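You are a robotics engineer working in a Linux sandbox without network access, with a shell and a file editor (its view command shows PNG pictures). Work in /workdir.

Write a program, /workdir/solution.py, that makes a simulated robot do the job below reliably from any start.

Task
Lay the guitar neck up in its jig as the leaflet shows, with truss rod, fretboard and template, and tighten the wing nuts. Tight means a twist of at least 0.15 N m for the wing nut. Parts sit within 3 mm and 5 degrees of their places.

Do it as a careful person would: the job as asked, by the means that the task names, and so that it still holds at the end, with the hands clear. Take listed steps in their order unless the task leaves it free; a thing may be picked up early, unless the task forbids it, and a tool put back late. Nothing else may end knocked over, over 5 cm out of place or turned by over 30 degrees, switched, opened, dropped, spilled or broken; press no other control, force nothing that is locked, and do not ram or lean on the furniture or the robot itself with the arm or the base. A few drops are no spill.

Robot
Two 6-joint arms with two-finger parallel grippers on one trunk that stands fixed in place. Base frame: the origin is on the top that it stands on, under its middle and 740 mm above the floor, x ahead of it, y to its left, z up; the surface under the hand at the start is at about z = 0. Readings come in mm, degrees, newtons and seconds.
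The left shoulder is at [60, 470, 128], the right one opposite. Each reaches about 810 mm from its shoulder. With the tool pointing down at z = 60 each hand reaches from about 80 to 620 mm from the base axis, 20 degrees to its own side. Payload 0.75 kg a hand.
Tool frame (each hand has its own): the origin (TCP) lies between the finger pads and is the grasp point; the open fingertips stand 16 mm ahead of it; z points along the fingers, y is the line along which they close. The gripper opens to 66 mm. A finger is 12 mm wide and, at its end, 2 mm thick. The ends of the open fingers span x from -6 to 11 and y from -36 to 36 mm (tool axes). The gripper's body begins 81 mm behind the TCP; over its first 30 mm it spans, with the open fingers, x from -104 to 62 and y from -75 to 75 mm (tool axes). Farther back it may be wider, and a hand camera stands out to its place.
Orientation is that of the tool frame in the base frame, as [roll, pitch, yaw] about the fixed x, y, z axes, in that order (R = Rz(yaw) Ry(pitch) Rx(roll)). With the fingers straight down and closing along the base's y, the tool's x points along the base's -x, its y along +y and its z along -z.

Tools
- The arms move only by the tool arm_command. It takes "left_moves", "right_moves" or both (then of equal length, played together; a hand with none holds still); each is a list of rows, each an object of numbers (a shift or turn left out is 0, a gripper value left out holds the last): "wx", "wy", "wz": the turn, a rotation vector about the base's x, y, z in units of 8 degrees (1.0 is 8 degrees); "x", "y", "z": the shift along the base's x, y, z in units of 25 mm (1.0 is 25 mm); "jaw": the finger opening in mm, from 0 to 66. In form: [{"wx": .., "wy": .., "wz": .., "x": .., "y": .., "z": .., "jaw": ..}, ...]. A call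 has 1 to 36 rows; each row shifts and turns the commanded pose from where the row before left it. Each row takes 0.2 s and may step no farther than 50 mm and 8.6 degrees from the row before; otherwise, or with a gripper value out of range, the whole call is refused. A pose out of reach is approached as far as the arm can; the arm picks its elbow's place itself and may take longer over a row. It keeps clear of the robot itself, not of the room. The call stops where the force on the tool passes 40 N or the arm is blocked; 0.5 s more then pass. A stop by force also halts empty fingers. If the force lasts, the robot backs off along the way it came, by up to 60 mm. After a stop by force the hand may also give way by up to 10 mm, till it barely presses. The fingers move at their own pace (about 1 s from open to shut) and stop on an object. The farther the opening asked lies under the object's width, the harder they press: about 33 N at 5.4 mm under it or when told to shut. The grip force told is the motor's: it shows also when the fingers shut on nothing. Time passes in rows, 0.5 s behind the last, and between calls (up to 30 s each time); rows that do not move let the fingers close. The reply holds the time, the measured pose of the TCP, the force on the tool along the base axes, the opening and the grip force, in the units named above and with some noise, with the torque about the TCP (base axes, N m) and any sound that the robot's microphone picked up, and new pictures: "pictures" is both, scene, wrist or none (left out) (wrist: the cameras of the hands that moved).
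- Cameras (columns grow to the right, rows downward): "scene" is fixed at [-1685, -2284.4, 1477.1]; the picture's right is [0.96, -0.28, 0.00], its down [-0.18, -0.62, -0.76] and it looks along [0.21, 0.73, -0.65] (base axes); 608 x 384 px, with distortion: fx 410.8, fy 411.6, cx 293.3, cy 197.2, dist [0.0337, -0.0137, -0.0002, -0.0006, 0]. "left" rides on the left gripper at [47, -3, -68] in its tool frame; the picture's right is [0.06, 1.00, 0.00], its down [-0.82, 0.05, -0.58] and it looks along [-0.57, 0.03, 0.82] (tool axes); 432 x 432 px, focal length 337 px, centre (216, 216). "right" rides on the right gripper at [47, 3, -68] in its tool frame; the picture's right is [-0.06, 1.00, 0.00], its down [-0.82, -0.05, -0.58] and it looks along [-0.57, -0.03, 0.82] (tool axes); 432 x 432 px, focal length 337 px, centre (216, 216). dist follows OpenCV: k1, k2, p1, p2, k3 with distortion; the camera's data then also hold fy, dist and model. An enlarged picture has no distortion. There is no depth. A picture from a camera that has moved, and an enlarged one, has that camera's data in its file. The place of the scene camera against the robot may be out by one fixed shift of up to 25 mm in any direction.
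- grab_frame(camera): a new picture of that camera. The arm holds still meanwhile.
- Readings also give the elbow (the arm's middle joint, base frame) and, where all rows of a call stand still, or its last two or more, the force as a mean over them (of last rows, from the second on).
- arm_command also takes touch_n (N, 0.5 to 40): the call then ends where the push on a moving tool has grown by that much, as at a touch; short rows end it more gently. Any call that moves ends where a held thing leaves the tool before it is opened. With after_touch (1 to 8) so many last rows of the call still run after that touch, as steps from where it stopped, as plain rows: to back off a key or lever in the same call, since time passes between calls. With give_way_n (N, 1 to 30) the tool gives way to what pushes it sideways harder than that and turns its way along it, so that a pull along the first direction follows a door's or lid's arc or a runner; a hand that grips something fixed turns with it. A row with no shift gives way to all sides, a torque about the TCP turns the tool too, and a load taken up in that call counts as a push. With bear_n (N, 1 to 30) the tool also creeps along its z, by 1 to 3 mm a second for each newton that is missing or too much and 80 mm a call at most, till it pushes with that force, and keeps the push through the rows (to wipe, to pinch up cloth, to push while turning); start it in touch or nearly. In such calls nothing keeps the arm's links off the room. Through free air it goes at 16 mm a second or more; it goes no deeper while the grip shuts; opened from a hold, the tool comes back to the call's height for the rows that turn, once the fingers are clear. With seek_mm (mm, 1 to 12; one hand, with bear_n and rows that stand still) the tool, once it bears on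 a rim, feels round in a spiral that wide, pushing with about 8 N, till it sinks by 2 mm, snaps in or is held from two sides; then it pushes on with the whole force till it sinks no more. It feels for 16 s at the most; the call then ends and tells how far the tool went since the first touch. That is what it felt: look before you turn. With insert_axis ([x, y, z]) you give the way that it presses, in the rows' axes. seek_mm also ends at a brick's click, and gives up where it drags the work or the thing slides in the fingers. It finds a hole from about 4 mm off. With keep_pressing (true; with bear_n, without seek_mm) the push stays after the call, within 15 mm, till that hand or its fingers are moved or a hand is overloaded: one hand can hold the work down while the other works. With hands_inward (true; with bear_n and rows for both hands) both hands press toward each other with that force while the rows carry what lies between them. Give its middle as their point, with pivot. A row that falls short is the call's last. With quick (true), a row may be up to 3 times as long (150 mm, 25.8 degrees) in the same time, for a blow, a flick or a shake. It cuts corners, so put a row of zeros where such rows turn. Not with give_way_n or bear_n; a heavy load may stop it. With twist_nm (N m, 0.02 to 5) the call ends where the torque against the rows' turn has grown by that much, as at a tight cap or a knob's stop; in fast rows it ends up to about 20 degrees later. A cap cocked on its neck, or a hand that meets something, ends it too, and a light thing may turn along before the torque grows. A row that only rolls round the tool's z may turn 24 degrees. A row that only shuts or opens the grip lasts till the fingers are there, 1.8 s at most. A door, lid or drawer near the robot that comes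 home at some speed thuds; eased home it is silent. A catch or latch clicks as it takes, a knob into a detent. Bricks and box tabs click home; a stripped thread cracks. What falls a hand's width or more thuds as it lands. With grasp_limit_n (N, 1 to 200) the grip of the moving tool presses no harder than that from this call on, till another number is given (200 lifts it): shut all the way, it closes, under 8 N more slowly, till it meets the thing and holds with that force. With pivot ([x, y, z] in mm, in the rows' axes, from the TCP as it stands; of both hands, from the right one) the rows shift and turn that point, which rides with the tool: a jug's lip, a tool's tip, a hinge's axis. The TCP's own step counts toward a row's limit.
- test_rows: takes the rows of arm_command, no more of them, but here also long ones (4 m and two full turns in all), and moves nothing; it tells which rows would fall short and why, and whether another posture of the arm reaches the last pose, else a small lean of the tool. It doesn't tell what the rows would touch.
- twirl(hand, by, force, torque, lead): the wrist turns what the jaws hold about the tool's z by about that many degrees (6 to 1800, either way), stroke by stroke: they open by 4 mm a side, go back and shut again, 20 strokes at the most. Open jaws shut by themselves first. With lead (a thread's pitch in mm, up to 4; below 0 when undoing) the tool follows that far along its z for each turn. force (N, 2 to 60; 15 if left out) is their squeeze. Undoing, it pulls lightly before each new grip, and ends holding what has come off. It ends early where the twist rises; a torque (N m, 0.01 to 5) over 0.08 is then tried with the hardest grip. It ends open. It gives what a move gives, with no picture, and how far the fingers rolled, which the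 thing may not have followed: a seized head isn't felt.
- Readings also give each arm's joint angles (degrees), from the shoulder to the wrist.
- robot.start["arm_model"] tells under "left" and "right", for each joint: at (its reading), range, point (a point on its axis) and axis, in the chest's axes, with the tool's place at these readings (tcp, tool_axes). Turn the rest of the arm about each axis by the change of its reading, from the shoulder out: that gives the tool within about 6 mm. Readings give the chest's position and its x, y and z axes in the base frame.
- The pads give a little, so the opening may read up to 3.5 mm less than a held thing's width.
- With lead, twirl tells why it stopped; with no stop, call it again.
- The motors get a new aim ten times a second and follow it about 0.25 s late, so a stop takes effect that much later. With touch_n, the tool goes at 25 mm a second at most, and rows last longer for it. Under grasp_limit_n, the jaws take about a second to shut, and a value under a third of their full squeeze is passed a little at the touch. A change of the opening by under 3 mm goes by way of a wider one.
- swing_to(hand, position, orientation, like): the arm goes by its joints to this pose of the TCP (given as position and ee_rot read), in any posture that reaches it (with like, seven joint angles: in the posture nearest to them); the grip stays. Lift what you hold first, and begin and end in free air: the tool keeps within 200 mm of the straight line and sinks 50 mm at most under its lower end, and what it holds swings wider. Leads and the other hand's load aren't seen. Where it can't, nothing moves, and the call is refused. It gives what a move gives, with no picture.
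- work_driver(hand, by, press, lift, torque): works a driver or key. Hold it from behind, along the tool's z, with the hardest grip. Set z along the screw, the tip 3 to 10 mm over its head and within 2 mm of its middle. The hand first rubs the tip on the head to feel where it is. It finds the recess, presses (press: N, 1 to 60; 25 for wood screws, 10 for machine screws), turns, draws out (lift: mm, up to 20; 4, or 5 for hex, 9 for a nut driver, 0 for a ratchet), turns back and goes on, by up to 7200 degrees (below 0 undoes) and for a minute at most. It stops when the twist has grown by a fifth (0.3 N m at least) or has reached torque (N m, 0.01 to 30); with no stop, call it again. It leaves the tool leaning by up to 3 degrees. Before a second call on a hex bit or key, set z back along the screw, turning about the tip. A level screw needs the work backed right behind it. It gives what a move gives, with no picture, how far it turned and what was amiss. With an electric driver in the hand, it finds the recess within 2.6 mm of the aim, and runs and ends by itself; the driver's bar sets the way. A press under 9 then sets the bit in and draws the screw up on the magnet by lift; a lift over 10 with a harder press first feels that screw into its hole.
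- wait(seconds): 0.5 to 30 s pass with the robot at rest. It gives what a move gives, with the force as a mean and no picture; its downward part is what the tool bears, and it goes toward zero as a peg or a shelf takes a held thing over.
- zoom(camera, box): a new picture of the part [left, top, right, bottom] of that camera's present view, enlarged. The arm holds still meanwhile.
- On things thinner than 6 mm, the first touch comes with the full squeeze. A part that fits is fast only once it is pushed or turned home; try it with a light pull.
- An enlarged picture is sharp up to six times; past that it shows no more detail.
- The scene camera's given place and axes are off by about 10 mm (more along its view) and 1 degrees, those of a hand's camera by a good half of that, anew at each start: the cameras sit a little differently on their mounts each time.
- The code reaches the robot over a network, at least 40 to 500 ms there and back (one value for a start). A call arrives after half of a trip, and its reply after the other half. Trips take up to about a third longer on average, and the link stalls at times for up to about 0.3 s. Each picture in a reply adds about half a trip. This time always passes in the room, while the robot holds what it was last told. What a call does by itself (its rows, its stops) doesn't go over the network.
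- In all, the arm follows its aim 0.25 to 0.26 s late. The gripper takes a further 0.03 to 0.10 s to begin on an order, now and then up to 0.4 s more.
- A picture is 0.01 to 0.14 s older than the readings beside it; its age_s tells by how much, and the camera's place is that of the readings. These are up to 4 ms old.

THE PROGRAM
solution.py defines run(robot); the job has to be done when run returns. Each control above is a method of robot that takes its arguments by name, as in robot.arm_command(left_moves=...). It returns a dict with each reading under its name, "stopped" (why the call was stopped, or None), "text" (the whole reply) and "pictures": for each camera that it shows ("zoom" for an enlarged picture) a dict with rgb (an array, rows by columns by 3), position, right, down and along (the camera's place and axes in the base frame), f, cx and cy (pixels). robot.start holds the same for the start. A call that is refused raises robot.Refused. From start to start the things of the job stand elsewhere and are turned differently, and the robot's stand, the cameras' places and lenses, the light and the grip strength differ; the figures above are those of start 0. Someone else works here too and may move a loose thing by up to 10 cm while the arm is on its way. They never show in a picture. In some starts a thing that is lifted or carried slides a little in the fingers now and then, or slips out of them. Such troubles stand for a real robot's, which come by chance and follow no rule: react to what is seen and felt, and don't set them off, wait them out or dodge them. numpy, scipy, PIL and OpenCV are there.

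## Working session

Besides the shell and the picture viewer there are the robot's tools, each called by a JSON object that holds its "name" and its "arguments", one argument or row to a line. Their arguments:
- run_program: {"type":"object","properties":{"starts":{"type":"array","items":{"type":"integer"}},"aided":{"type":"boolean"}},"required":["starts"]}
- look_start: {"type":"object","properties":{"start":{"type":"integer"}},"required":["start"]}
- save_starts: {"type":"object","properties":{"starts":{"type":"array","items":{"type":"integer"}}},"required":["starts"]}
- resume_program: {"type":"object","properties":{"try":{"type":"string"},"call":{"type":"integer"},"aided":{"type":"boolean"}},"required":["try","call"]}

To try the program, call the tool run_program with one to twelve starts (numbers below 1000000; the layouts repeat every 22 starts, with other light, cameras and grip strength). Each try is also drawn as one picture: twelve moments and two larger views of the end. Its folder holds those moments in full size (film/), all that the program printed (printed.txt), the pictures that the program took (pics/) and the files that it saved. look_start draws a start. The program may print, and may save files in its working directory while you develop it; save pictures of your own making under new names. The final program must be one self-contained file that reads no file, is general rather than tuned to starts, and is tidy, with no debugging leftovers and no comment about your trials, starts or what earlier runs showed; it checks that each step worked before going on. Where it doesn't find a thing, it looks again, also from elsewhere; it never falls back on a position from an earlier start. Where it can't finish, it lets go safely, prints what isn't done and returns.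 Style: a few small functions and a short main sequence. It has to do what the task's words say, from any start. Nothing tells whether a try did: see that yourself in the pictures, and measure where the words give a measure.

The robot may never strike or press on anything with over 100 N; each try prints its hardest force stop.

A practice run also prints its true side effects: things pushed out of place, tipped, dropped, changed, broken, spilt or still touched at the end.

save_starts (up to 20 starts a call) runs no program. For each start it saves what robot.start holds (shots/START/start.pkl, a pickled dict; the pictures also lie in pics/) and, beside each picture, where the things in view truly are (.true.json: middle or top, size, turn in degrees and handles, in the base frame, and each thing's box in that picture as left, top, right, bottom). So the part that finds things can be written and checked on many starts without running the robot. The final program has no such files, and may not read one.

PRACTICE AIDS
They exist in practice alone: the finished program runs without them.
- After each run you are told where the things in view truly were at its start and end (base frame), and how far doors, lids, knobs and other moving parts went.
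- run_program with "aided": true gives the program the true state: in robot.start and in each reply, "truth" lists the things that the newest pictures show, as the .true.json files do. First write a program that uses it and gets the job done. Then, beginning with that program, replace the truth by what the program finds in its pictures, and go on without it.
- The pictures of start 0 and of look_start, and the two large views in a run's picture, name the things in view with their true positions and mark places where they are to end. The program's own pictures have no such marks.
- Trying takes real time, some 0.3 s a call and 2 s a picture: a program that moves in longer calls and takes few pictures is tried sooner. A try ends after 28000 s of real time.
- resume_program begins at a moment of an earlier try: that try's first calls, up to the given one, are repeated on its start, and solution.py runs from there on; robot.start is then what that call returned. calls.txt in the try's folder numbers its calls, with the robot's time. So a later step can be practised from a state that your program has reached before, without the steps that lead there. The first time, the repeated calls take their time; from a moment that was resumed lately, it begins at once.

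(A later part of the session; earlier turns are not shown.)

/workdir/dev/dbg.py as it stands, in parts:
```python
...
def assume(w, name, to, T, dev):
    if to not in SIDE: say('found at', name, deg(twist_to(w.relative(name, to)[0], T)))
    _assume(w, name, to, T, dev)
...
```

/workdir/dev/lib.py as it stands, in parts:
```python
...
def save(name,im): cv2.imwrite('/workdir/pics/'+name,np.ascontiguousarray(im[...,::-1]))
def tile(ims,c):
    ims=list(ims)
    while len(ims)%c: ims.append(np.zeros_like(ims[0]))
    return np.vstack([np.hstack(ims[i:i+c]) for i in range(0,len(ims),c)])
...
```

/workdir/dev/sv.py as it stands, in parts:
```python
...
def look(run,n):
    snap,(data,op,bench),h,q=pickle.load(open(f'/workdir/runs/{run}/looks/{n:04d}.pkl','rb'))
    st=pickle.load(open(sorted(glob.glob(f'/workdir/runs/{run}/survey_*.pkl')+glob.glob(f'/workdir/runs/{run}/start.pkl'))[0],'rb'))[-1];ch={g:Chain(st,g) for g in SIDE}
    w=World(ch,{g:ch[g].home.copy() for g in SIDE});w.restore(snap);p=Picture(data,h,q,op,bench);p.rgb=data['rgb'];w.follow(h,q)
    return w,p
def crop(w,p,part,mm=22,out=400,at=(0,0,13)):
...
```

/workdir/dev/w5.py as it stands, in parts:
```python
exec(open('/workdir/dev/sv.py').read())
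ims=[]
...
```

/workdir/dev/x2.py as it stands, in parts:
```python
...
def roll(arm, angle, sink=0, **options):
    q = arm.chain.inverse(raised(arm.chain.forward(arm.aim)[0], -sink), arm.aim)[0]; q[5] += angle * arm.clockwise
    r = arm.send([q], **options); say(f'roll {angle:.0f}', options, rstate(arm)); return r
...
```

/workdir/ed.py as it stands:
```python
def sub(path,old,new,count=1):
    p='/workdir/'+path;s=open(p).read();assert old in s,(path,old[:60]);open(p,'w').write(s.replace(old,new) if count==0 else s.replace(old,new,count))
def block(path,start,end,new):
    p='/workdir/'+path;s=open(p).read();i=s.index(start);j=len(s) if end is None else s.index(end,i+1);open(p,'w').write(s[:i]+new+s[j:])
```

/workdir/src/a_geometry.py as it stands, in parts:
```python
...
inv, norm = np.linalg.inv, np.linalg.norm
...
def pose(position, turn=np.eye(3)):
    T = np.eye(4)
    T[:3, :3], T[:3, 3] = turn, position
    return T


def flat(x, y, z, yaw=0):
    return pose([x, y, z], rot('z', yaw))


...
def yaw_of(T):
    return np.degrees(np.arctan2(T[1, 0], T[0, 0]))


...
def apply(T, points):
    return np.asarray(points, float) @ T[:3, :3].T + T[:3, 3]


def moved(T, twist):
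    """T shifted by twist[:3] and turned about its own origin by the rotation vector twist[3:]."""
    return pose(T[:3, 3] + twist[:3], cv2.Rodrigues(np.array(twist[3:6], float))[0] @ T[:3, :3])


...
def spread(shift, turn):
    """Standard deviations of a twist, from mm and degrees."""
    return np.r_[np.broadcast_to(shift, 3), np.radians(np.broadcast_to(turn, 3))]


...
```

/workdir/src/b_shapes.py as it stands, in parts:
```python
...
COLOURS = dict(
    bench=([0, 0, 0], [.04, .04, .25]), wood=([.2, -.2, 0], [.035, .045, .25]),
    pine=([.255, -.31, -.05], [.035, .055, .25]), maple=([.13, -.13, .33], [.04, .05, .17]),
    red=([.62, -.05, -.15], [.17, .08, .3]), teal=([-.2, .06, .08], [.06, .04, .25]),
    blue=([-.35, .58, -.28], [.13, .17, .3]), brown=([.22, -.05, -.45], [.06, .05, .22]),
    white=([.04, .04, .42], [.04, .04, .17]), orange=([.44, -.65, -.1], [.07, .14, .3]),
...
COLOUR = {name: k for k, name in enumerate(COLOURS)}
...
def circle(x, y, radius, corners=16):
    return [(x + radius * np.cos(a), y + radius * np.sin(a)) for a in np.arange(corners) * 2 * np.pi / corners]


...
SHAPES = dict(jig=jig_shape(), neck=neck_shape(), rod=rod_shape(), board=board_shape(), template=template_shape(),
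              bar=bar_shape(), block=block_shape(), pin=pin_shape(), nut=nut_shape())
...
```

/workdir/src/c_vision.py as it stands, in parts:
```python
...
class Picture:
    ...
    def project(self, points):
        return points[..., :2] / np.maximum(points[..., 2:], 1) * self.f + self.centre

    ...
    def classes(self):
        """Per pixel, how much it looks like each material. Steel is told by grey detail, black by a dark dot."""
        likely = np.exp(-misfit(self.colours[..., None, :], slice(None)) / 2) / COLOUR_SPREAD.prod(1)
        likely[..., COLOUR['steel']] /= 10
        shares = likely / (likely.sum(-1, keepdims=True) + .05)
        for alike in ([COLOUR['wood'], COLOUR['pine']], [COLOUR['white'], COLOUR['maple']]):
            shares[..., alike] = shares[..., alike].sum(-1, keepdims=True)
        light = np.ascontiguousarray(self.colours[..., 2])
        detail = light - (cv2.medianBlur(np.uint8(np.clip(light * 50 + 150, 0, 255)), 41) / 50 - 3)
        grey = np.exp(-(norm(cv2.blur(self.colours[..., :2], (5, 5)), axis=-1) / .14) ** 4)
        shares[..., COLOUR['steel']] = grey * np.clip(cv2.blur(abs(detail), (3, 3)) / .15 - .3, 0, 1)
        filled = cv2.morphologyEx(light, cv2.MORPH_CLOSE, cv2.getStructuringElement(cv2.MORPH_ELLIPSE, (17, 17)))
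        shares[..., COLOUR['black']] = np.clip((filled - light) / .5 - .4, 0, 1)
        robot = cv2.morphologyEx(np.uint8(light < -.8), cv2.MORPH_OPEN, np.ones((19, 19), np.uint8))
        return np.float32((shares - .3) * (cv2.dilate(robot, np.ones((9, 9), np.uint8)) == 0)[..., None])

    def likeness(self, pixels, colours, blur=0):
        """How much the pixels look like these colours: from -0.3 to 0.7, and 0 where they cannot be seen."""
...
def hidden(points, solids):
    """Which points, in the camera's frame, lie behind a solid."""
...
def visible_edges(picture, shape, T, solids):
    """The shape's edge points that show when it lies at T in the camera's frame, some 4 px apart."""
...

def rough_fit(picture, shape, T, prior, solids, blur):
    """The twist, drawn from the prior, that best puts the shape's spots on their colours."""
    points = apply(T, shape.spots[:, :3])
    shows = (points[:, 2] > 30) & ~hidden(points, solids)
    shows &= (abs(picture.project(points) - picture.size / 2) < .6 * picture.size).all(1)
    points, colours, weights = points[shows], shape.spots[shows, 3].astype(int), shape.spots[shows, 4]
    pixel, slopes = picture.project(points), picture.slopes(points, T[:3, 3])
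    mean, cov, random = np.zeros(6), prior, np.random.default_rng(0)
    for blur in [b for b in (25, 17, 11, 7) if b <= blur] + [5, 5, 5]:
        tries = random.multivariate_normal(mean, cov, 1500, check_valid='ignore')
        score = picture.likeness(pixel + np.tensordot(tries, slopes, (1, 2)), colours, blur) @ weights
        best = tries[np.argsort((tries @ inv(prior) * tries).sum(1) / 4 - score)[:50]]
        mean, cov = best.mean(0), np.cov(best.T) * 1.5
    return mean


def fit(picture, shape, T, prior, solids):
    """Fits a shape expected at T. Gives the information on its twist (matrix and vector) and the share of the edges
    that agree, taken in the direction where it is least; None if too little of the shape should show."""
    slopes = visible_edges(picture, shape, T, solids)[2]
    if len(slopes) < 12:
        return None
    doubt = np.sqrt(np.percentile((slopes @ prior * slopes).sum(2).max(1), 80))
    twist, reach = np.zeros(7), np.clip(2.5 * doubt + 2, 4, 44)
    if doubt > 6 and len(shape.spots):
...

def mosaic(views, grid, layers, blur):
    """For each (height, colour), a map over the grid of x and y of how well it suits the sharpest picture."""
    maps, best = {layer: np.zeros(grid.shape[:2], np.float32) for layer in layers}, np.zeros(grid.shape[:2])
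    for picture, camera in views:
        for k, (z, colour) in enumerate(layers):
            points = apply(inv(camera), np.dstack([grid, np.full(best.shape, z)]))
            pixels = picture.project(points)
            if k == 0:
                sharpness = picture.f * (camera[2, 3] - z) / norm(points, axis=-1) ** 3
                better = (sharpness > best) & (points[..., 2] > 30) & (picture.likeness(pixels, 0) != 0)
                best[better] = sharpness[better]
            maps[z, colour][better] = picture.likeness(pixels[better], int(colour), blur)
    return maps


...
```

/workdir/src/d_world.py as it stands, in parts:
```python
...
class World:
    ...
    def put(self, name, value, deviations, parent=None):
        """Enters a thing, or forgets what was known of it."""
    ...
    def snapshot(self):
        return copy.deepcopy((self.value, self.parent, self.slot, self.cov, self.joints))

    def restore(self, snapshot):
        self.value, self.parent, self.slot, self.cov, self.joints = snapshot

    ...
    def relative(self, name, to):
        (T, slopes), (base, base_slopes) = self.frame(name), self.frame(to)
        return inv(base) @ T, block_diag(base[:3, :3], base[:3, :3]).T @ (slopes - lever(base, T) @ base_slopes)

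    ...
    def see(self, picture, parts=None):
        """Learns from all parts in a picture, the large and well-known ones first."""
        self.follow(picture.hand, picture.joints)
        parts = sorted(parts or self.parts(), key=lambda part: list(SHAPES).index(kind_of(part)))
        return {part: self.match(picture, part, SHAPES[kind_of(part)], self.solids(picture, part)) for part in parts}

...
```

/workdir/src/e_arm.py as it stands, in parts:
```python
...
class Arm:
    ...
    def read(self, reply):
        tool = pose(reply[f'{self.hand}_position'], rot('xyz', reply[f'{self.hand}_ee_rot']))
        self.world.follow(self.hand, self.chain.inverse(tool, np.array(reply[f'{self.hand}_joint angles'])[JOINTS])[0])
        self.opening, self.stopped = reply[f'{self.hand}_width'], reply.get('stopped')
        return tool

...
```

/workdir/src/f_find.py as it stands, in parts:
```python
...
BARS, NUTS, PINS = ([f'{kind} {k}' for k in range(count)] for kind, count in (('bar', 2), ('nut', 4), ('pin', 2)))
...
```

```bash
cd /workdir; cat > dev/y1.py <<'E'
exec(open('/workdir/dev/sv.py').read())
ims=[]
for run,n,part in [('013_start0',113,'nut 3'),('013_start0',117,'nut 3'),('013_start0',125,'nut 3'),('013_start0',127,'nut 3'),('013_start0',140,'nut 3'),('013_start0',141,'nut 3')]+[('013_start1',int(f[-8:-4]),None) for f in sorted(glob.glob('/workdir/runs/013_start1/looks/*.pkl')) if int(f[-8:-4])>=140][:6]:
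    w,p=look(run,n)
    if part is None: part=min(NUTS,key=lambda k:norm(w[k][:2,3]-w[p.hand][:2,3]))
    im=crop(w,p,part,26,400,(0,0,9));cv2.putText(im,f'{run} {n} f{p.f:.0f}',(3,12),0,.42,(255,255,0),1);ims.append(im)
save('a.png',tile(ims,4))
E
OMP_NUM_THREADS=1 python3 dev/y1.py; sed -n '/plan nut/,$p' runs/013_start1/printed.txt | cut -c1-200 | sed -n 5,40p
```

```text
[115 230s] plan nut 2 (495.5,562.5,0.0 yaw 167.14 tilt 0.00) ('left', '(0.0,0.0,19.0 yaw 180.00 tilt 0.00)', '(409.4,320.0,72.4 yaw -60.09 tilt 0.03)')
[117 234s] look left rod:1.00 nut 2:0.15
[117 234s] relook left nut 2:0.14
[117 234s]     TRUE nut 2 [501.0, 562.0, 9.0] yaw -17.0 tilt 0 z [0.0, 18.0] est (495.5,562.5,0.0 yaw 167.14 tilt 0.00)
[117 234s] TAKE nut 2 False
[119 237s] search 0.97:496,562,146 0.94:432,588,-5 0.66:426,462,104 0.64:434,650,42 0.62:522,458,153 0.61:405,700,-47
[119 237s] locate nut 2 (496.5,562.0,0.0 yaw 146.25 tilt 0.00) 
[119 237s] RECOVERED nut 2
[119 237s] plan nut 2 (496.5,562.0,0.0 yaw 146.25 tilt 0.00) ('left', '(0.0,0.0,19.0 yaw 180.00 tilt 0.00)', '(409.4,320.0,72.4 yaw -60.09 tilt 0.03)')
[121 240s] look left rod:1.00 nut 2:0.36
[121 240s]     TRUE nut 2 [501.0, 562.0, 9.0] yaw -17.0 tilt 0 z [0.0, 18.0] est (496.0,562.2,0.0 yaw 165.17 tilt 0.00)
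[123 243s] look left rod:1.00 nut 2:0.25
[123 243s] relook left nut 2:0.14
[123 243s]     TRUE nut 2 [501.0, 562.0, 9.0] yaw -17.0 tilt 0 z [0.0, 18.0] est (496.1,562.2,0.0 yaw 165.17 tilt 0.00)
[123 243s] TAKE nut 2 False
[124 246s] jaw 34 tool [495.35 559.67  54.79] give [ 0.13 -6.31 -4.29  0.19  0.41 -0.12] F [0.8, 0.2, 1.4] M [0.02, 0.08, -0.05] w 33.7
[125 248s] lift 45.0 tool [497.57 560.97  95.58] give [ -2.63  -2.46 -19.64  -0.37   2.33   0.51] F [0.2, 1.5, -3.8] M [0.03, -0.05, -0.04] w 33.7
[128 251s] search 0.98:496,563,-33 0.96:433,587,0 0.69:427,461,104 0.65:482,508,-81 0.64:428,439,-88 0.63:439,650,42
[128 251s] locate nut 2 (495.6,563.2,0.0 yaw -32.68 tilt 0.00) 
[128 251s] RECOVERED nut 2
[128 251s] plan nut 2 (495.6,563.2,0.0 yaw -32.68 tilt 0.00) ('left', '(0.0,0.0,19.0 yaw 0.00 tilt 0.00)', '(409.4,320.0,72.4 yaw 119.91 tilt 0.03)')
[130 254s] look left rod:1.00 nut 2:0.10
[130 254s] relook left nut 2:0.19
[130 254s]     TRUE nut 2 [501.0, 562.0, 9.0] yaw -17.0 tilt 0 z [0.0, 18.0] est (495.6,563.2,0.0 yaw -32.68 tilt 0.00)
[130 254s] TAKE nut 2 False
[131 257s] jaw 34 tool [497.36 558.59 136.09] give [  1.73  -4.53 -14.23  -0.12   1.42   0.27] F [6.4, 1.7, -0.6] M [0.08, -0.03, 0.07] w 33.8
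[132 259s] lift 45.0 tool [499.15 560.21 177.63] give [  0.21  -1.57 -19.05  -0.16   2.14   0.4 ] F [0.0, 0.4, -2.8] M [-0.06, -0.03, -0.09] w 33.8
[135 262s] search 0.97:497,563,-33 0.95:432,588,-5 0.67:426,461,104 0.63:431,651,42 0.62:525,458,-33 0.62:482,506,-81
[135 262s] locate nut 2 (496.6,562.7,0.0 yaw -32.68 tilt 0.00) 
[135 262s] RECOVERED nut 2
[135 262s] plan nut 2 (496.6,562.7,0.0 yaw -32.68 tilt 0.00) ('left', '(0.0,0.0,19.0 yaw 0.00 tilt 0.00)', '(409.4,320.0,72.4 yaw 119.91 tilt 0.03)')
[137 265s] look left rod:1.00 nut 2:0.10
[137 265s] relook left nut 2:0.10
[137 265s]     TRUE nut 2 [501.0, 562.0, 9.0] yaw -17.0 tilt 0 z [0.0, 18.0] est (496.6,562.7,0.0 yaw -32.68 tilt 0.00)
[137 265s] TAKE nut 2 False
[138 269s] jaw 34 tool [497.19 559.81 136.29] give [  0.77  -2.87 -13.89  -0.15   1.54   0.58] F [1.6, 0.3, -1.4] M [0.09, -0.05, 0.05] w 33.9
```

View /workdir/pics/a.png

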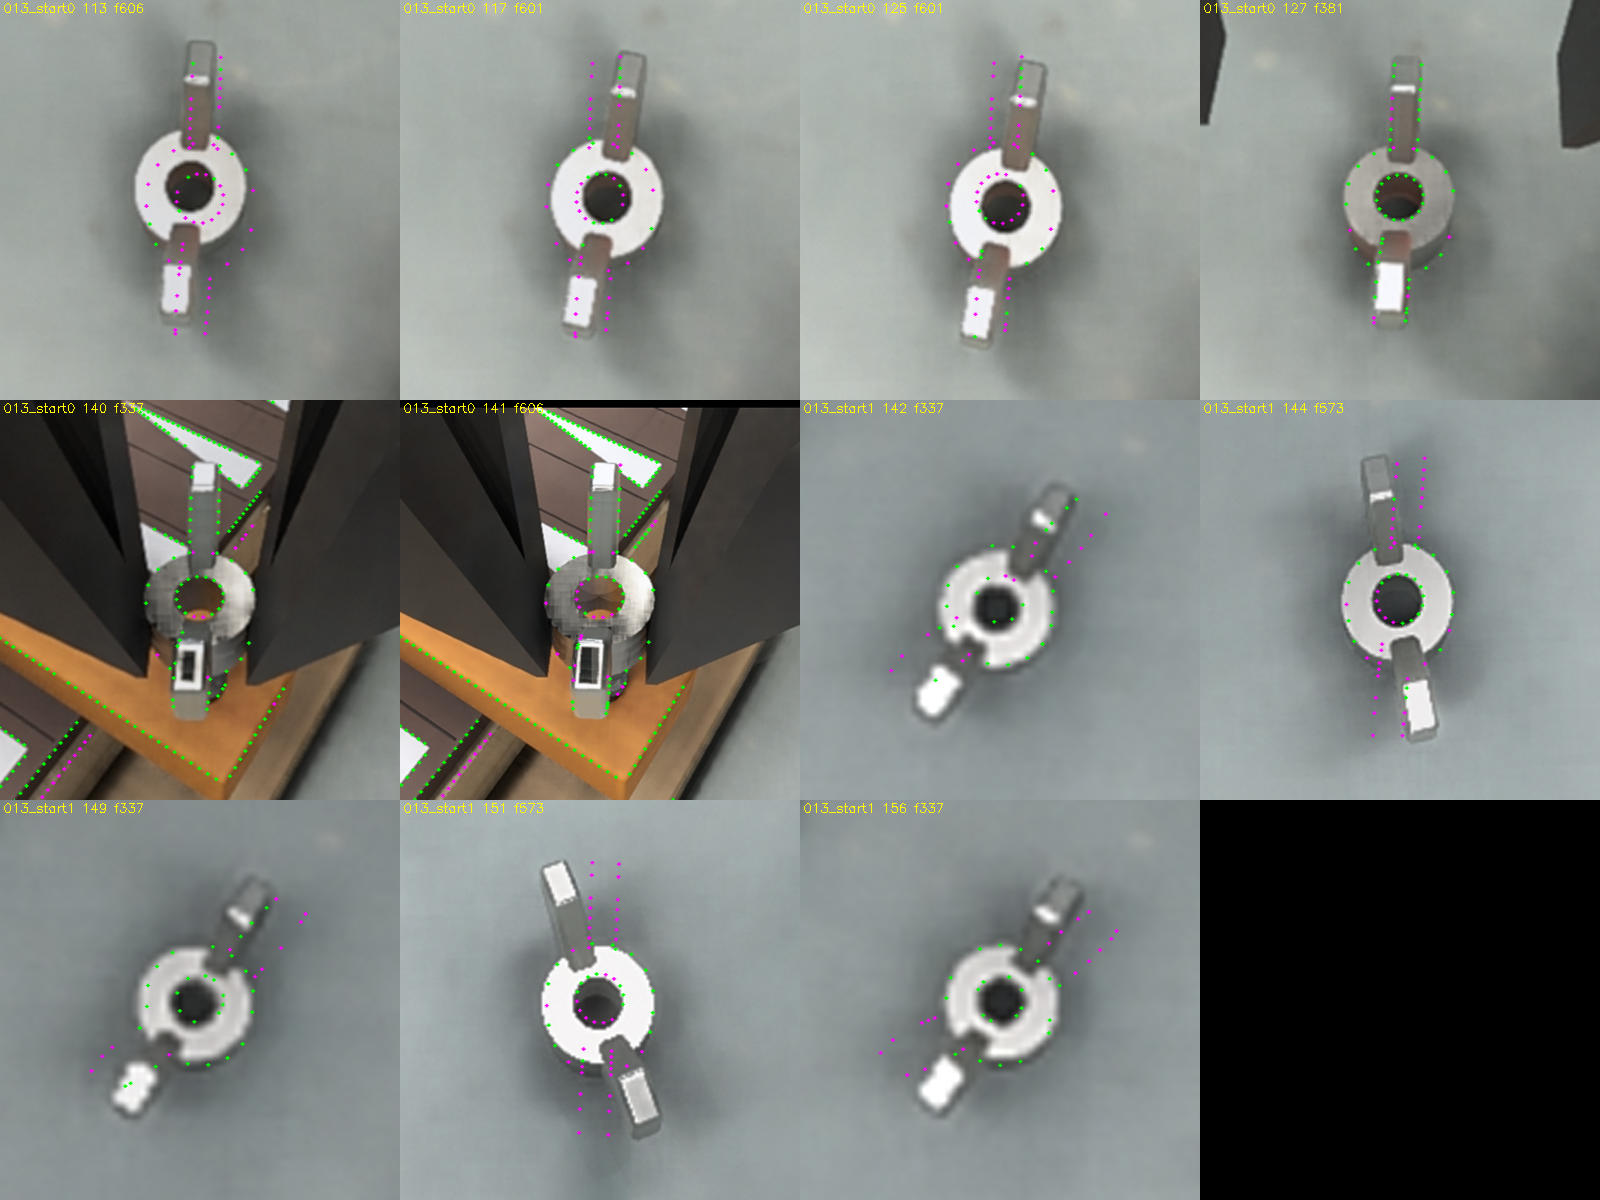

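```bash
cd /workdir; cp -r src src_bak_013; python3 - <<'E'
from ed import *
sub('src/c_vision.py','''        """Per pixel, how much it looks like each material. Steel is told by grey detail, black by a dark dot."""''',
'''        """Per pixel, how much it looks like each material, and like an edge in each of eight directions.
        Steel is told by grey detail, black by a dark dot."""''')
sub('src/c_vision.py','''        robot = cv2.morphologyEx(''','''        gradient = np.dstack([cv2.Sobel(light, -1, 1, 0), cv2.Sobel(light, -1, 0, 1)])
        steps = abs(gradient @ np.float32(circle(0, 0, 1)[:8]).T)
        shares = np.dstack([shares, np.clip((steps - 2 * np.roll(steps, 4, -1)) / .3 - .3, 0, 1)])
        robot = cv2.morphologyEx(''')
block('src/c_vision.py','def rough_fit','def fit(','''def landmarks(picture, shape, T, solids):
    """Pixels, their slopes, classes and weights for a rough fit: the shape's spots, or its edges if it is all steel."""
    if (shape.edges[:, 12] == COLOUR['steel']).all():
        pixel, normal, slopes = visible_edges(picture, shape, T, solids)[:3]
        direction = np.int32(np.round(np.arctan2(normal[:, 1], normal[:, 0]) * 8 / np.pi)) % 8
        return pixel, slopes, len(COLOURS) + direction, np.full(len(pixel), 3)
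    points = apply(T, shape.spots[:, :3])
    shows = (points[:, 2] > 30) & ~hidden(points, solids)
    shows &= (abs(picture.project(points) - picture.size / 2) < .6 * picture.size).all(1)
    points, (colours, weights) = points[shows], shape.spots[shows, 3:].T
    return picture.project(points), picture.slopes(points, T[:3, 3]), colours.astype(int), weights


def rough_fit(picture, shape, T, prior, solids, blur):
    """The twist, drawn from the prior, that best puts the shape's landmarks on their likes."""
    pixel, slopes, classes, weights = landmarks(picture, shape, T, solids)
    mean, cov, random = np.zeros(6), prior, np.random.default_rng(0)
    for blur in [b for b in (25, 17, 11, 7) if b <= blur] + [5, 5, 5]:
        tries = random.multivariate_normal(mean, cov, 1500, check_valid='ignore')
        score = picture.likeness(pixel + np.tensordot(tries, slopes, (1, 2)), classes, blur) @ weights
        best = tries[np.argsort((tries @ inv(prior) * tries).sum(1) / 4 - score)[:50]]
        mean, cov = best.mean(0), np.cov(best.T) * 1.5
    return mean


''')
E
cat > dev/y2.py <<'E'
exec(open('/workdir/dev/sv.py').read())
rng=np.random.default_rng(1);ims=[]
for run,n,part in [('013_start0',113,'nut 3'),('013_start0',117,'nut 3'),('013_start0',125,'nut 3'),('013_start0',127,'nut 3')]+[('013_start1',n,'nut 2') for n in (117,121,123,130,137,144,151,149)]:
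    w,p=look(run,n);T=w[part];out=[];t=time.time()
    for k in range(8):
        s=w.snapshot();d=rng.normal(size=3)*[3,3,8]*(k>0)
        w.put(part,flat(T[0,3]+d[0],T[1,3]+d[1],0,yaw_of(T)+d[2]),spread([6,6,.1],[.05,.05,15]))
        r=w.see(p,[part])[part];X=w[part];out.append(f'{r:.2f}({X[0,3]-T[0,3]:.1f},{X[1,3]-T[1,3]:.1f},{yaw_of(inv(T)@X):.0f})')
        if k==0: im=crop(w,p,part,26,400,(0,0,9));cv2.putText(im,f'{run} {n} f{p.f:.0f}',(3,12),0,.42,(255,255,0),1);ims.append(im)
        w.restore(s)
    print(run,n,*out,f'{time.time()-t:.1f}s')
save('a.png',tile(ims,4))
E
OMP_NUM_THREADS=1 python3 dev/y2.py
```

```text
013_start0 113 0.59(0.2,1.8,-2) 0.31(-3.9,2.7,4) 0.25(-1.6,1.7,3) 0.55(0.3,1.7,-2) 0.68(-0.0,1.7,-2) 0.36(0.3,1.8,-2) 0.66(0.0,1.7,-2) 0.17(-0.8,3.9,8) 3.3s
013_start0 117 0.24(0.0,0.0,0) 0.19(-1.3,0.6,2) 0.19(6.4,-3.3,-3) 0.23(6.1,1.9,5) 0.60(0.3,-0.8,-9) 0.50(0.6,-0.7,-9) 0.60(0.5,-0.7,-9) 0.15(0.3,0.1,-4) 2.9s
013_start0 125 0.39(-0.2,-1.3,-9) 0.16(-2.5,2.2,-4) 0.17(2.6,-3.2,7) 0.46(-0.3,-1.3,-10) 0.35(-0.2,-1.1,-10) 0.21(-3.3,0.6,-4) 0.22(0.7,2.3,-13) 0.27(0.8,3.7,-2) 2.8s
013_start0 127 0.36(-0.2,0.2,-1) 0.34(2.7,-1.0,-12) 0.37(-0.2,0.2,-1) 0.38(-0.2,0.1,-1) 0.28(2.7,2.0,-5) 0.36(-0.1,0.3,-1) 0.34(2.6,0.8,-1) 0.34(-0.8,3.2,-18) 3.0s
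013_start1 117 0.40(0.4,-0.3,-2) 0.38(0.5,-0.4,-3) 0.48(0.4,-0.2,-2) 0.38(0.5,-0.4,-3) 0.46(0.9,-0.3,-2) 0.29(0.4,-0.6,7) 0.49(0.4,-0.3,-3) 0.30(1.4,-3.1,5) 3.6s
013_start1 121 0.25(0.0,0.0,0) 0.15(1.9,7.6,-8) 0.16(-3.8,1.8,-7) 0.39(-0.5,0.3,17) 0.23(-1.2,0.8,-1) 0.30(-2.5,-1.0,-8) 0.17(0.0,-3.4,-9) 0.25(4.4,-0.2,-0) 2.6s
013_start1 123 0.25(0.0,0.0,0) 0.22(1.3,0.8,-9) 0.27(2.5,-1.8,-8) 0.25(-2.7,-1.2,13) 0.28(-3.5,0.5,-17) 0.29(-0.0,2.7,-2) 0.16(-1.9,0.7,6) 0.28(2.0,5.9,2) 2.7s
013_start1 130 0.26(0.0,0.0,-0) 0.35(0.3,-0.1,1) 0.22(-5.0,2.5,-5) 0.29(-3.5,1.9,11) 0.23(1.5,0.5,-7) 0.23(8.6,2.6,-9) 0.30(-2.3,0.3,-12) 0.54(0.4,-0.7,16) 2.3s
013_start1 137 0.25(0.0,0.0,-0) 0.47(-0.6,-0.2,18) 0.42(-0.2,-0.5,18) 0.50(0.2,-0.4,18) 0.23(-2.0,-0.1,-10) 0.49(0.2,-0.4,18) 0.52(-0.1,-0.4,18) 0.23(-1.7,-0.4,-9) 2.5s
013_start1 144 0.23(0.0,0.0,-0) 0.30(0.2,-0.9,6) 0.25(-1.0,-0.4,-5) 0.23(-1.6,-3.8,4) 0.32(-3.4,-2.2,3) 0.23(1.2,-1.2,-16) 0.19(1.3,0.8,-11) 0.23(2.3,-2.1,-9) 2.2s
013_start1 151 0.07(0.0,0.0,-0) 0.17(-4.8,5.4,-5) 0.16(-4.6,1.9,-3) 0.21(1.0,-1.0,-0) 0.17(0.7,-2.2,5) 0.12(-1.4,-2.6,1) 0.16(1.3,-0.7,-7) 0.06(1.9,-5.3,-8) 2.5s
013_start1 149 0.59(-0.6,0.6,15) 0.59(-0.6,0.7,15) 0.60(-0.8,0.7,15) 0.51(0.5,0.7,16) 0.51(-0.2,0.7,15) 0.70(-0.5,0.7,14) 0.61(-0.7,0.6,15) 0.59(-0.4,0.6,15) 2.0s
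```

```bash
cd /workdir; cat > dev/y3.py <<'E'
exec(open('/workdir/dev/sv.py').read())
rng=np.random.default_rng(1);ims=[]
def rough(picture,shape,T,prior,solids):
    pixel, slopes, classes, weights = landmarks(picture, shape, T, solids)
    best,random=np.zeros(6),np.random.default_rng(0)
    for blur,scale,n in((5,1.5,15000),(3,.03,1500),(3,.003,500)):
        tries=random.multivariate_normal(best,prior*scale,n,check_valid='ignore')
        score=picture.likeness(pixel+np.tensordot(tries,slopes,(1,2)),classes,blur)@weights
        best=tries[np.argmin((tries@inv(prior)*tries).sum(1)/4-score)]
    return best,score.max()/weights.sum()
for run,n,part in [('013_start0',113,'nut 3'),('013_start0',117,'nut 3'),('013_start0',125,'nut 3'),('013_start0',127,'nut 3')]+[('013_start1',n,'nut 2') for n in (117,121,123,130,137,144,151,149)]:
    w,p=look(run,n);T=w[part];out=[];t=time.time()
    for k in range(8):
        s=w.snapshot();d=rng.normal(size=3)*[3,3,8]*(k>0)
        w.put(part,flat(T[0,3]+d[0],T[1,3]+d[1],0,yaw_of(T)+d[2]),spread([6,6,.1],[.05,.05,15]))
        C,sl=w.relative(part,(p.hand,'camera'));tw,r=rough(p,SHAPES['nut'],C,sl@w.cov@sl.T,[]);X=w[p.hand,'camera']@moved(C,tw);w.value[part]=X
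        out.append(f'{r:.2f}({X[0,3]-T[0,3]:.1f},{X[1,3]-T[1,3]:.1f},{yaw_of(inv(T)@X):.0f})')
        if k==0:
            im=crop(w,p,part,26,400,(0,0,9));cv2.putText(im,f'{run} {n} f{p.f:.0f}',(3,12),0,.42,(255,255,0),1);ims.append(im)
        w.restore(s)
    print(run,n,*out,f'{time.time()-t:.1f}s')
save('a.png',tile(ims,4))
E
OMP_NUM_THREADS=1 python3 dev/y3.py
```

```text
013_start0 113 0.28(0.5,2.0,-3) 0.28(0.3,1.8,-2) 0.27(0.1,1.6,-3) 0.26(0.5,2.0,-3) 0.32(0.7,2.3,-3) 0.31(0.1,1.8,-4) 0.30(0.4,1.9,-3) 0.24(0.5,2.0,-3) 1.1s
013_start0 117 0.28(0.8,-0.5,-10) 0.25(0.6,-0.6,-10) 0.29(0.4,-0.7,-10) 0.14(0.8,-0.5,13) 0.26(0.7,-0.7,-10) 0.31(1.0,-0.2,-10) 0.28(1.1,-0.1,-10) 0.31(1.0,-0.2,-10) 1.2s
013_start0 125 0.29(-0.1,-1.0,-10) 0.29(-0.2,-1.2,-11) 0.14(0.0,-1.0,4) 0.28(-0.3,-1.2,-11) 0.31(0.3,-0.7,-10) 0.30(0.1,-1.1,-10) 0.28(-0.1,-1.1,-11) 0.28(0.1,-1.1,-10) 1.4s
013_start0 127 0.30(-0.3,0.0,-0) 0.31(-0.1,0.2,-1) 0.23(0.2,0.4,-0) 0.31(0.3,0.6,-1) 0.30(-0.2,0.2,-0) 0.30(-0.3,-0.1,-0) 0.29(-0.2,0.4,-1) 0.09(-0.1,0.0,-21) 1.4s
013_start1 117 0.24(0.4,-0.2,-3) 0.19(0.4,-0.2,-2) 0.20(0.3,-0.1,-2) 0.27(1.1,-0.2,-4) 0.24(0.1,-0.2,-5) 0.15(0.6,-0.2,10) 0.26(0.2,-0.2,-4) 0.21(0.7,-0.3,-3) 1.4s
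013_start1 121 0.15(-0.3,0.4,4) 0.10(-0.4,0.4,-9) 0.11(0.3,0.1,-1) 0.14(-0.1,0.2,18) 0.13(-0.2,0.5,1) 0.10(-0.0,-0.0,-6) 0.10(-0.0,0.3,-4) 0.15(-0.5,0.6,3) 1.7s
013_start1 123 0.21(0.5,-0.2,-1) 0.17(-0.2,-0.0,-1) 0.17(-0.1,-0.1,-2) 0.10(-0.2,0.0,15) 0.10(-0.0,-0.1,-2) 0.20(-0.2,-0.2,-1) 0.18(0.7,-0.3,1) 0.21(-0.1,-0.2,-1) 1.6s
013_start1 130 0.14(0.1,-0.3,1) 0.14(0.0,-0.4,2) 0.13(-0.1,-0.3,-0) 0.26(0.3,-0.5,17) 0.12(0.6,-0.6,-6) 0.12(0.4,-0.6,-7) 0.13(0.2,-0.6,-5) 0.26(-0.1,-0.4,17) 1.7s
013_start1 137 0.18(-0.4,-0.1,2) 0.14(0.2,-0.4,3) 0.27(0.0,-0.5,18) 0.15(-0.5,-0.0,15) 0.11(-0.2,-0.2,-3) 0.14(-0.3,-0.2,3) 0.15(-0.1,-0.2,3) 0.11(-0.2,-0.2,-7) 1.9s
013_start1 144 0.15(-0.0,0.4,1) 0.20(0.0,0.5,16) 0.13(0.0,0.4,1) 0.15(0.2,0.4,16) 0.12(-0.1,0.4,-6) 0.10(0.1,0.4,-4) 0.12(-0.1,0.5,-5) 0.11(0.1,0.4,-7) 1.4s
013_start1 151 0.16(0.4,-0.5,-8) 0.13(0.1,-0.5,-9) 0.12(1.1,-0.9,-9) 0.13(0.2,-0.5,-8) 0.20(0.3,-0.7,24) 0.11(0.3,-0.5,-8) 0.10(0.3,-0.6,-8) 0.12(0.6,-0.8,-11) 1.8s
013_start1 149 0.15(-0.7,0.7,-9) 0.18(-0.8,0.6,-3) 0.08(-0.7,0.9,-23) 0.13(-0.7,0.9,-11) 0.13(-0.6,0.6,-6) 0.15(-0.6,0.7,-5) 0.15(-0.4,0.7,-4) 0.13(-0.8,0.6,-8) 1.2s
```

```bash
cd /workdir; python3 - <<'E'
from ed import *
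block('dev/y3.py','    best,random=','for run,n','''    mean,cov,random=np.zeros(6),prior,np.random.default_rng(0)
    for blur,n,k in((5,8000,40),(5,3000,20),(5,1500,15),(3,1500,15)):
        tries=random.multivariate_normal(mean,cov,n,check_valid='ignore')
        score=picture.likeness(pixel+np.tensordot(tries,slopes,(1,2)),classes,blur)@weights
        best=tries[np.argsort((tries@inv(prior)*tries).sum(1)/4-score)[:k]]
        mean,cov=best.mean(0),np.cov(best.T)*1.5+prior/1000
    return best[0],score.max()/weights.sum()
''')
E
OMP_NUM_THREADS=1 python3 dev/y3.py
```

```text
013_start0 113 0.29(0.5,2.0,-3) 0.29(0.5,2.1,-3) 0.29(0.6,2.1,-2) 0.27(0.6,2.3,-2) 0.31(0.6,2.1,-3) 0.31(0.6,2.1,-3) 0.31(0.5,2.0,-3) 0.24(0.4,1.9,-2) 1.5s
013_start0 117 0.29(0.7,-0.6,-9) 0.28(1.1,-0.1,-10) 0.30(0.7,-0.3,-10) 0.14(0.6,-0.7,11) 0.26(0.9,-0.4,-9) 0.32(0.8,-0.4,-10) 0.28(1.1,-0.2,-10) 0.32(1.0,-0.1,-10) 1.5s
013_start0 125 0.31(0.0,-0.8,-10) 0.31(0.2,-0.8,-11) 0.16(-0.0,-1.1,5) 0.30(0.0,-0.9,-10) 0.31(0.1,-0.9,-11) 0.31(0.0,-0.8,-10) 0.28(-0.2,-1.1,-11) 0.29(0.0,-1.0,-10) 1.2s
013_start0 127 0.30(0.1,0.5,-1) 0.31(0.0,0.3,-1) 0.24(0.1,0.3,-0) 0.32(-0.2,0.1,-1) 0.32(-0.5,-0.1,-0) 0.31(-0.3,-0.0,-0) 0.30(0.1,0.5,-1) 0.10(-0.1,0.1,-21) 1.5s
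013_start1 117 0.24(0.9,-0.4,-3) 0.19(0.5,-0.2,-2) 0.21(0.8,-0.2,-2) 0.27(0.5,-0.2,-3) 0.24(0.9,-0.2,-3) 0.20(0.7,-0.2,-2) 0.26(0.7,-0.2,-4) 0.22(0.3,-0.1,-3) 1.5s
013_start1 121 0.16(-0.4,0.6,3) 0.10(-0.1,0.4,-2) 0.11(-0.1,0.4,-0) 0.14(-0.2,0.3,16) 0.15(-0.3,0.5,4) 0.12(-0.2,0.5,-0) 0.11(-0.1,0.4,1) 0.14(-0.5,0.6,4) 1.6s
013_start1 123 0.22(0.2,-0.2,-1) 0.18(-0.6,-0.0,-1) 0.18(-0.2,-0.1,-1) 0.13(0.3,0.0,-2) 0.11(0.2,-0.1,-3) 0.20(-0.2,-0.1,-1) 0.19(-0.2,-0.0,0) 0.21(-0.2,-0.1,-2) 1.4s
013_start1 130 0.14(0.3,-0.5,1) 0.14(0.3,-0.4,1) 0.13(0.2,-0.4,1) 0.27(0.1,-0.5,17) 0.12(0.3,-0.6,-8) 0.13(0.2,-0.5,-5) 0.14(0.3,-0.5,-4) 0.26(0.4,-0.6,16) 1.4s
013_start1 137 0.18(-0.3,-0.1,3) 0.16(-0.3,-0.1,3) 0.27(-0.2,-0.3,17) 0.13(-0.6,-0.1,-9) 0.12(-0.2,-0.2,-6) 0.15(-0.2,-0.2,3) 0.16(-0.3,-0.2,3) 0.11(-0.4,-0.2,-6) 1.4s
013_start1 144 0.15(-0.2,0.6,0) 0.21(0.1,0.3,16) 0.12(-0.0,0.4,1) 0.16(0.4,0.2,16) 0.12(-0.3,0.5,2) 0.11(-0.2,0.6,-9) 0.12(-0.2,0.5,-5) 0.12(-0.1,0.4,-6) 1.4s
013_start1 151 0.16(0.2,-0.5,-7) 0.14(0.6,-0.8,-8) 0.12(0.3,-0.5,-8) 0.14(0.3,-0.6,-7) 0.21(0.2,-0.6,24) 0.11(0.4,-0.7,-8) 0.11(0.5,-0.6,-8) 0.12(0.4,-0.8,-8) 1.4s
013_start1 149 0.16(-0.8,0.7,-3) 0.18(-0.6,0.9,-4) 0.08(-0.4,0.8,-17) 0.13(-0.5,0.9,-5) 0.13(-0.5,0.7,-6) 0.15(-0.6,0.9,-0) 0.14(-0.4,1.0,-4) 0.12(-0.7,0.8,-3) 1.2s
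```

```bash
cd /workdir; cp src_bak_013/c_vision.py src/c_vision.py; python3 - <<'E'
from ed import *
sub('src/c_vision.py','def mosaic(','''def sweep(picture, shape, T, reach):
    """Tries a small two-sided shape at every turn about its z and every shift across the view of up to reach mm.
    Gives the best share of its edges that lie on steps of brightness, and that pose."""
    light, span = np.ascontiguousarray(picture.colours[..., 2]), int(reach * picture.f / T[2, 3])
    steps = abs(np.dstack([cv2.Sobel(light, -1, 1, 0), cv2.Sobel(light, -1, 0, 1)]) @ np.float32(circle(0, 0, 1)[:8]).T)
    steps = cv2.blur(np.clip((steps - 2 * np.roll(steps, 4, -1)) / .3 - .3, 0, 1), (3, 3))
    steps, best = np.pad(steps.transpose(2, 0, 1), ((0, 0), (span, span), (span, span))), (0, T)
    for turned in (T @ flat(0, 0, 0, yaw) for yaw in range(-88, 90, 4)):
        pixel, normal = visible_edges(picture, shape, turned, [])[:2]
        directions = np.int32(np.round(np.arctan2(normal[:, 1], normal[:, 0]) * 8 / np.pi)) % 8
        score = np.zeros((2 * span + 1,) * 2)
        for (u, v), direction in zip(np.int32(pixel), directions):
            score += steps[direction, v:v + len(score), u:u + len(score)] / max(len(pixel), 30)
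        if score.max() > best[0]:
            v, u = (np.array(np.unravel_index(score.argmax(), score.shape)) - span) * (T[2, 3] - 10) / picture.f
            best = score.max(), flat(u, v, 0) @ turned
    return best


def mosaic(''')
E
cat > dev/y3.py <<'E'
exec(open('/workdir/dev/sv.py').read())
rng=np.random.default_rng(1);ims=[]
for run,n,part in [('013_start0',113,'nut 3'),('013_start0',117,'nut 3'),('013_start0',125,'nut 3'),('013_start0',127,'nut 3')]+[('013_start1',n,'nut 2') for n in (117,121,123,130,137,144,151,149)]:
    w,p=look(run,n);T=w[part];out=[];t=time.time()
    for k in range(7):
        s=w.snapshot();d=rng.normal(size=3)*[3,3,30]*(k>0)+[0,30*(k==6),0]
        w.put(part,flat(T[0,3]+d[0],T[1,3]+d[1],0,yaw_of(T)+d[2]),spread([6,6,.1],[.05,.05,15]))
        cam=(p.hand,'camera');r,C=sweep(p,SHAPES['nut'],w.relative(part,cam)[0],12);w.assume(part,cam,C,spread([.2,.2,99],[99,99,2]));X=w[part]
        out.append(f'{r:.2f}({X[0,3]-T[0,3]:.1f},{X[1,3]-T[1,3]:.1f},{yaw_of(inv(T)@X):.0f})')
        if k==0:
            im=crop(w,p,part,26,400,(0,0,9));cv2.putText(im,f'{run} {n} f{p.f:.0f}',(3,12),0,.42,(255,255,0),1);ims.append(im)
        w.restore(s)
    print(run,n,*out,f'{time.time()-t:.1f}s')
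save('a.png',tile(ims,4))
E
OMP_NUM_THREADS=1 python3 dev/y3.py
```

```text
013_start0 113 0.59(0.8,2.2,-4) 0.59(0.6,2.2,-2) 0.55(0.5,2.3,-5) 0.60(0.6,2.2,-3) 0.55(0.7,2.3,-3) 0.60(0.4,2.0,-5) 0.10(-4.5,13.4,66) 2.5s
013_start0 117 0.56(0.8,-0.4,-12) 0.56(1.4,0.7,-9) 0.58(0.6,-0.4,-9) 0.59(1.2,-0.7,-11) 0.55(0.5,-1.0,-11) 0.57(1.3,0.2,-11) 0.13(-0.0,10.2,18) 2.1s
013_start0 125 0.56(-0.3,-1.2,-12) 0.57(-0.2,-1.3,-11) 0.59(-0.3,-1.4,-10) 0.53(-0.3,-1.0,-7) 0.51(0.2,-1.1,-12) 0.54(0.1,-1.0,-9) 0.09(-0.7,13.8,25) 2.2s
013_start0 127 0.57(-0.2,0.2,0) 0.54(-0.3,0.1,-3) 0.56(-0.2,0.3,-1) 0.55(-0.2,0.3,-0) 0.56(-0.2,0.1,-2) 0.59(0.1,0.4,-0) 0.20(1.6,33.0,19) 2.1s
013_start1 117 0.54(0.7,-0.1,-4) 0.53(0.8,-0.3,-2) 0.56(0.5,-0.1,-3) 0.53(0.8,-0.0,-5) 0.55(0.9,-0.4,-4) 0.52(0.5,-0.4,-1) 0.13(11.5,37.2,115) 2.0s
013_start1 121 0.50(-0.3,0.2,16) 0.51(-0.6,0.7,18) 0.53(-0.2,0.4,18) 0.53(-0.2,0.2,18) 0.48(-0.6,0.4,16) 0.54(-1.2,0.8,-160) 0.16(17.3,41.0,-49) 2.2s
013_start1 123 0.48(0.0,0.0,0) 0.46(-0.0,-0.2,-4) 0.48(0.3,-0.3,-1) 0.47(-0.0,0.0,-1) 0.46(-0.1,-0.1,-2) 0.45(-0.4,0.2,-2) 0.19(13.7,28.1,-42) 1.9s
013_start1 130 0.53(0.5,-0.6,16) 0.55(0.2,-0.5,15) 0.51(0.6,-1.1,18) 0.55(0.9,-1.0,14) 0.55(0.9,-0.8,16) 0.53(0.7,-0.8,17) 0.15(14.8,37.2,-60) 2.0s
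013_start1 137 0.54(-0.4,-0.1,16) 0.52(-0.4,-0.0,17) 0.53(0.4,-0.8,18) 0.54(0.1,-0.4,16) 0.54(-0.3,-0.2,15) 0.54(-0.3,0.5,16) 0.12(11.5,31.3,-50) 1.7s
013_start1 144 0.56(-0.2,0.4,16) 0.48(-0.8,0.7,17) 0.55(0.8,-0.1,17) 0.53(-0.6,0.7,16) 0.53(-0.7,0.9,15) 0.53(-0.0,0.2,17) 0.13(16.6,29.7,-44) 1.8s
013_start1 151 0.51(0.4,-0.7,23) 0.51(0.3,-0.8,23) 0.51(0.4,-0.8,21) 0.50(0.3,-0.7,23) 0.52(0.5,-0.9,23) 0.51(-0.1,-0.6,23) 0.11(1.2,12.4,-20) 2.4s
013_start1 149 0.54(-1.0,0.6,12) 0.53(-0.4,0.3,12) 0.52(-1.0,0.4,13) 0.52(-1.0,0.8,18) 0.55(-1.1,1.3,13) 0.51(-0.7,0.4,17) 0.18(8.1,42.4,-61) 1.8s
```

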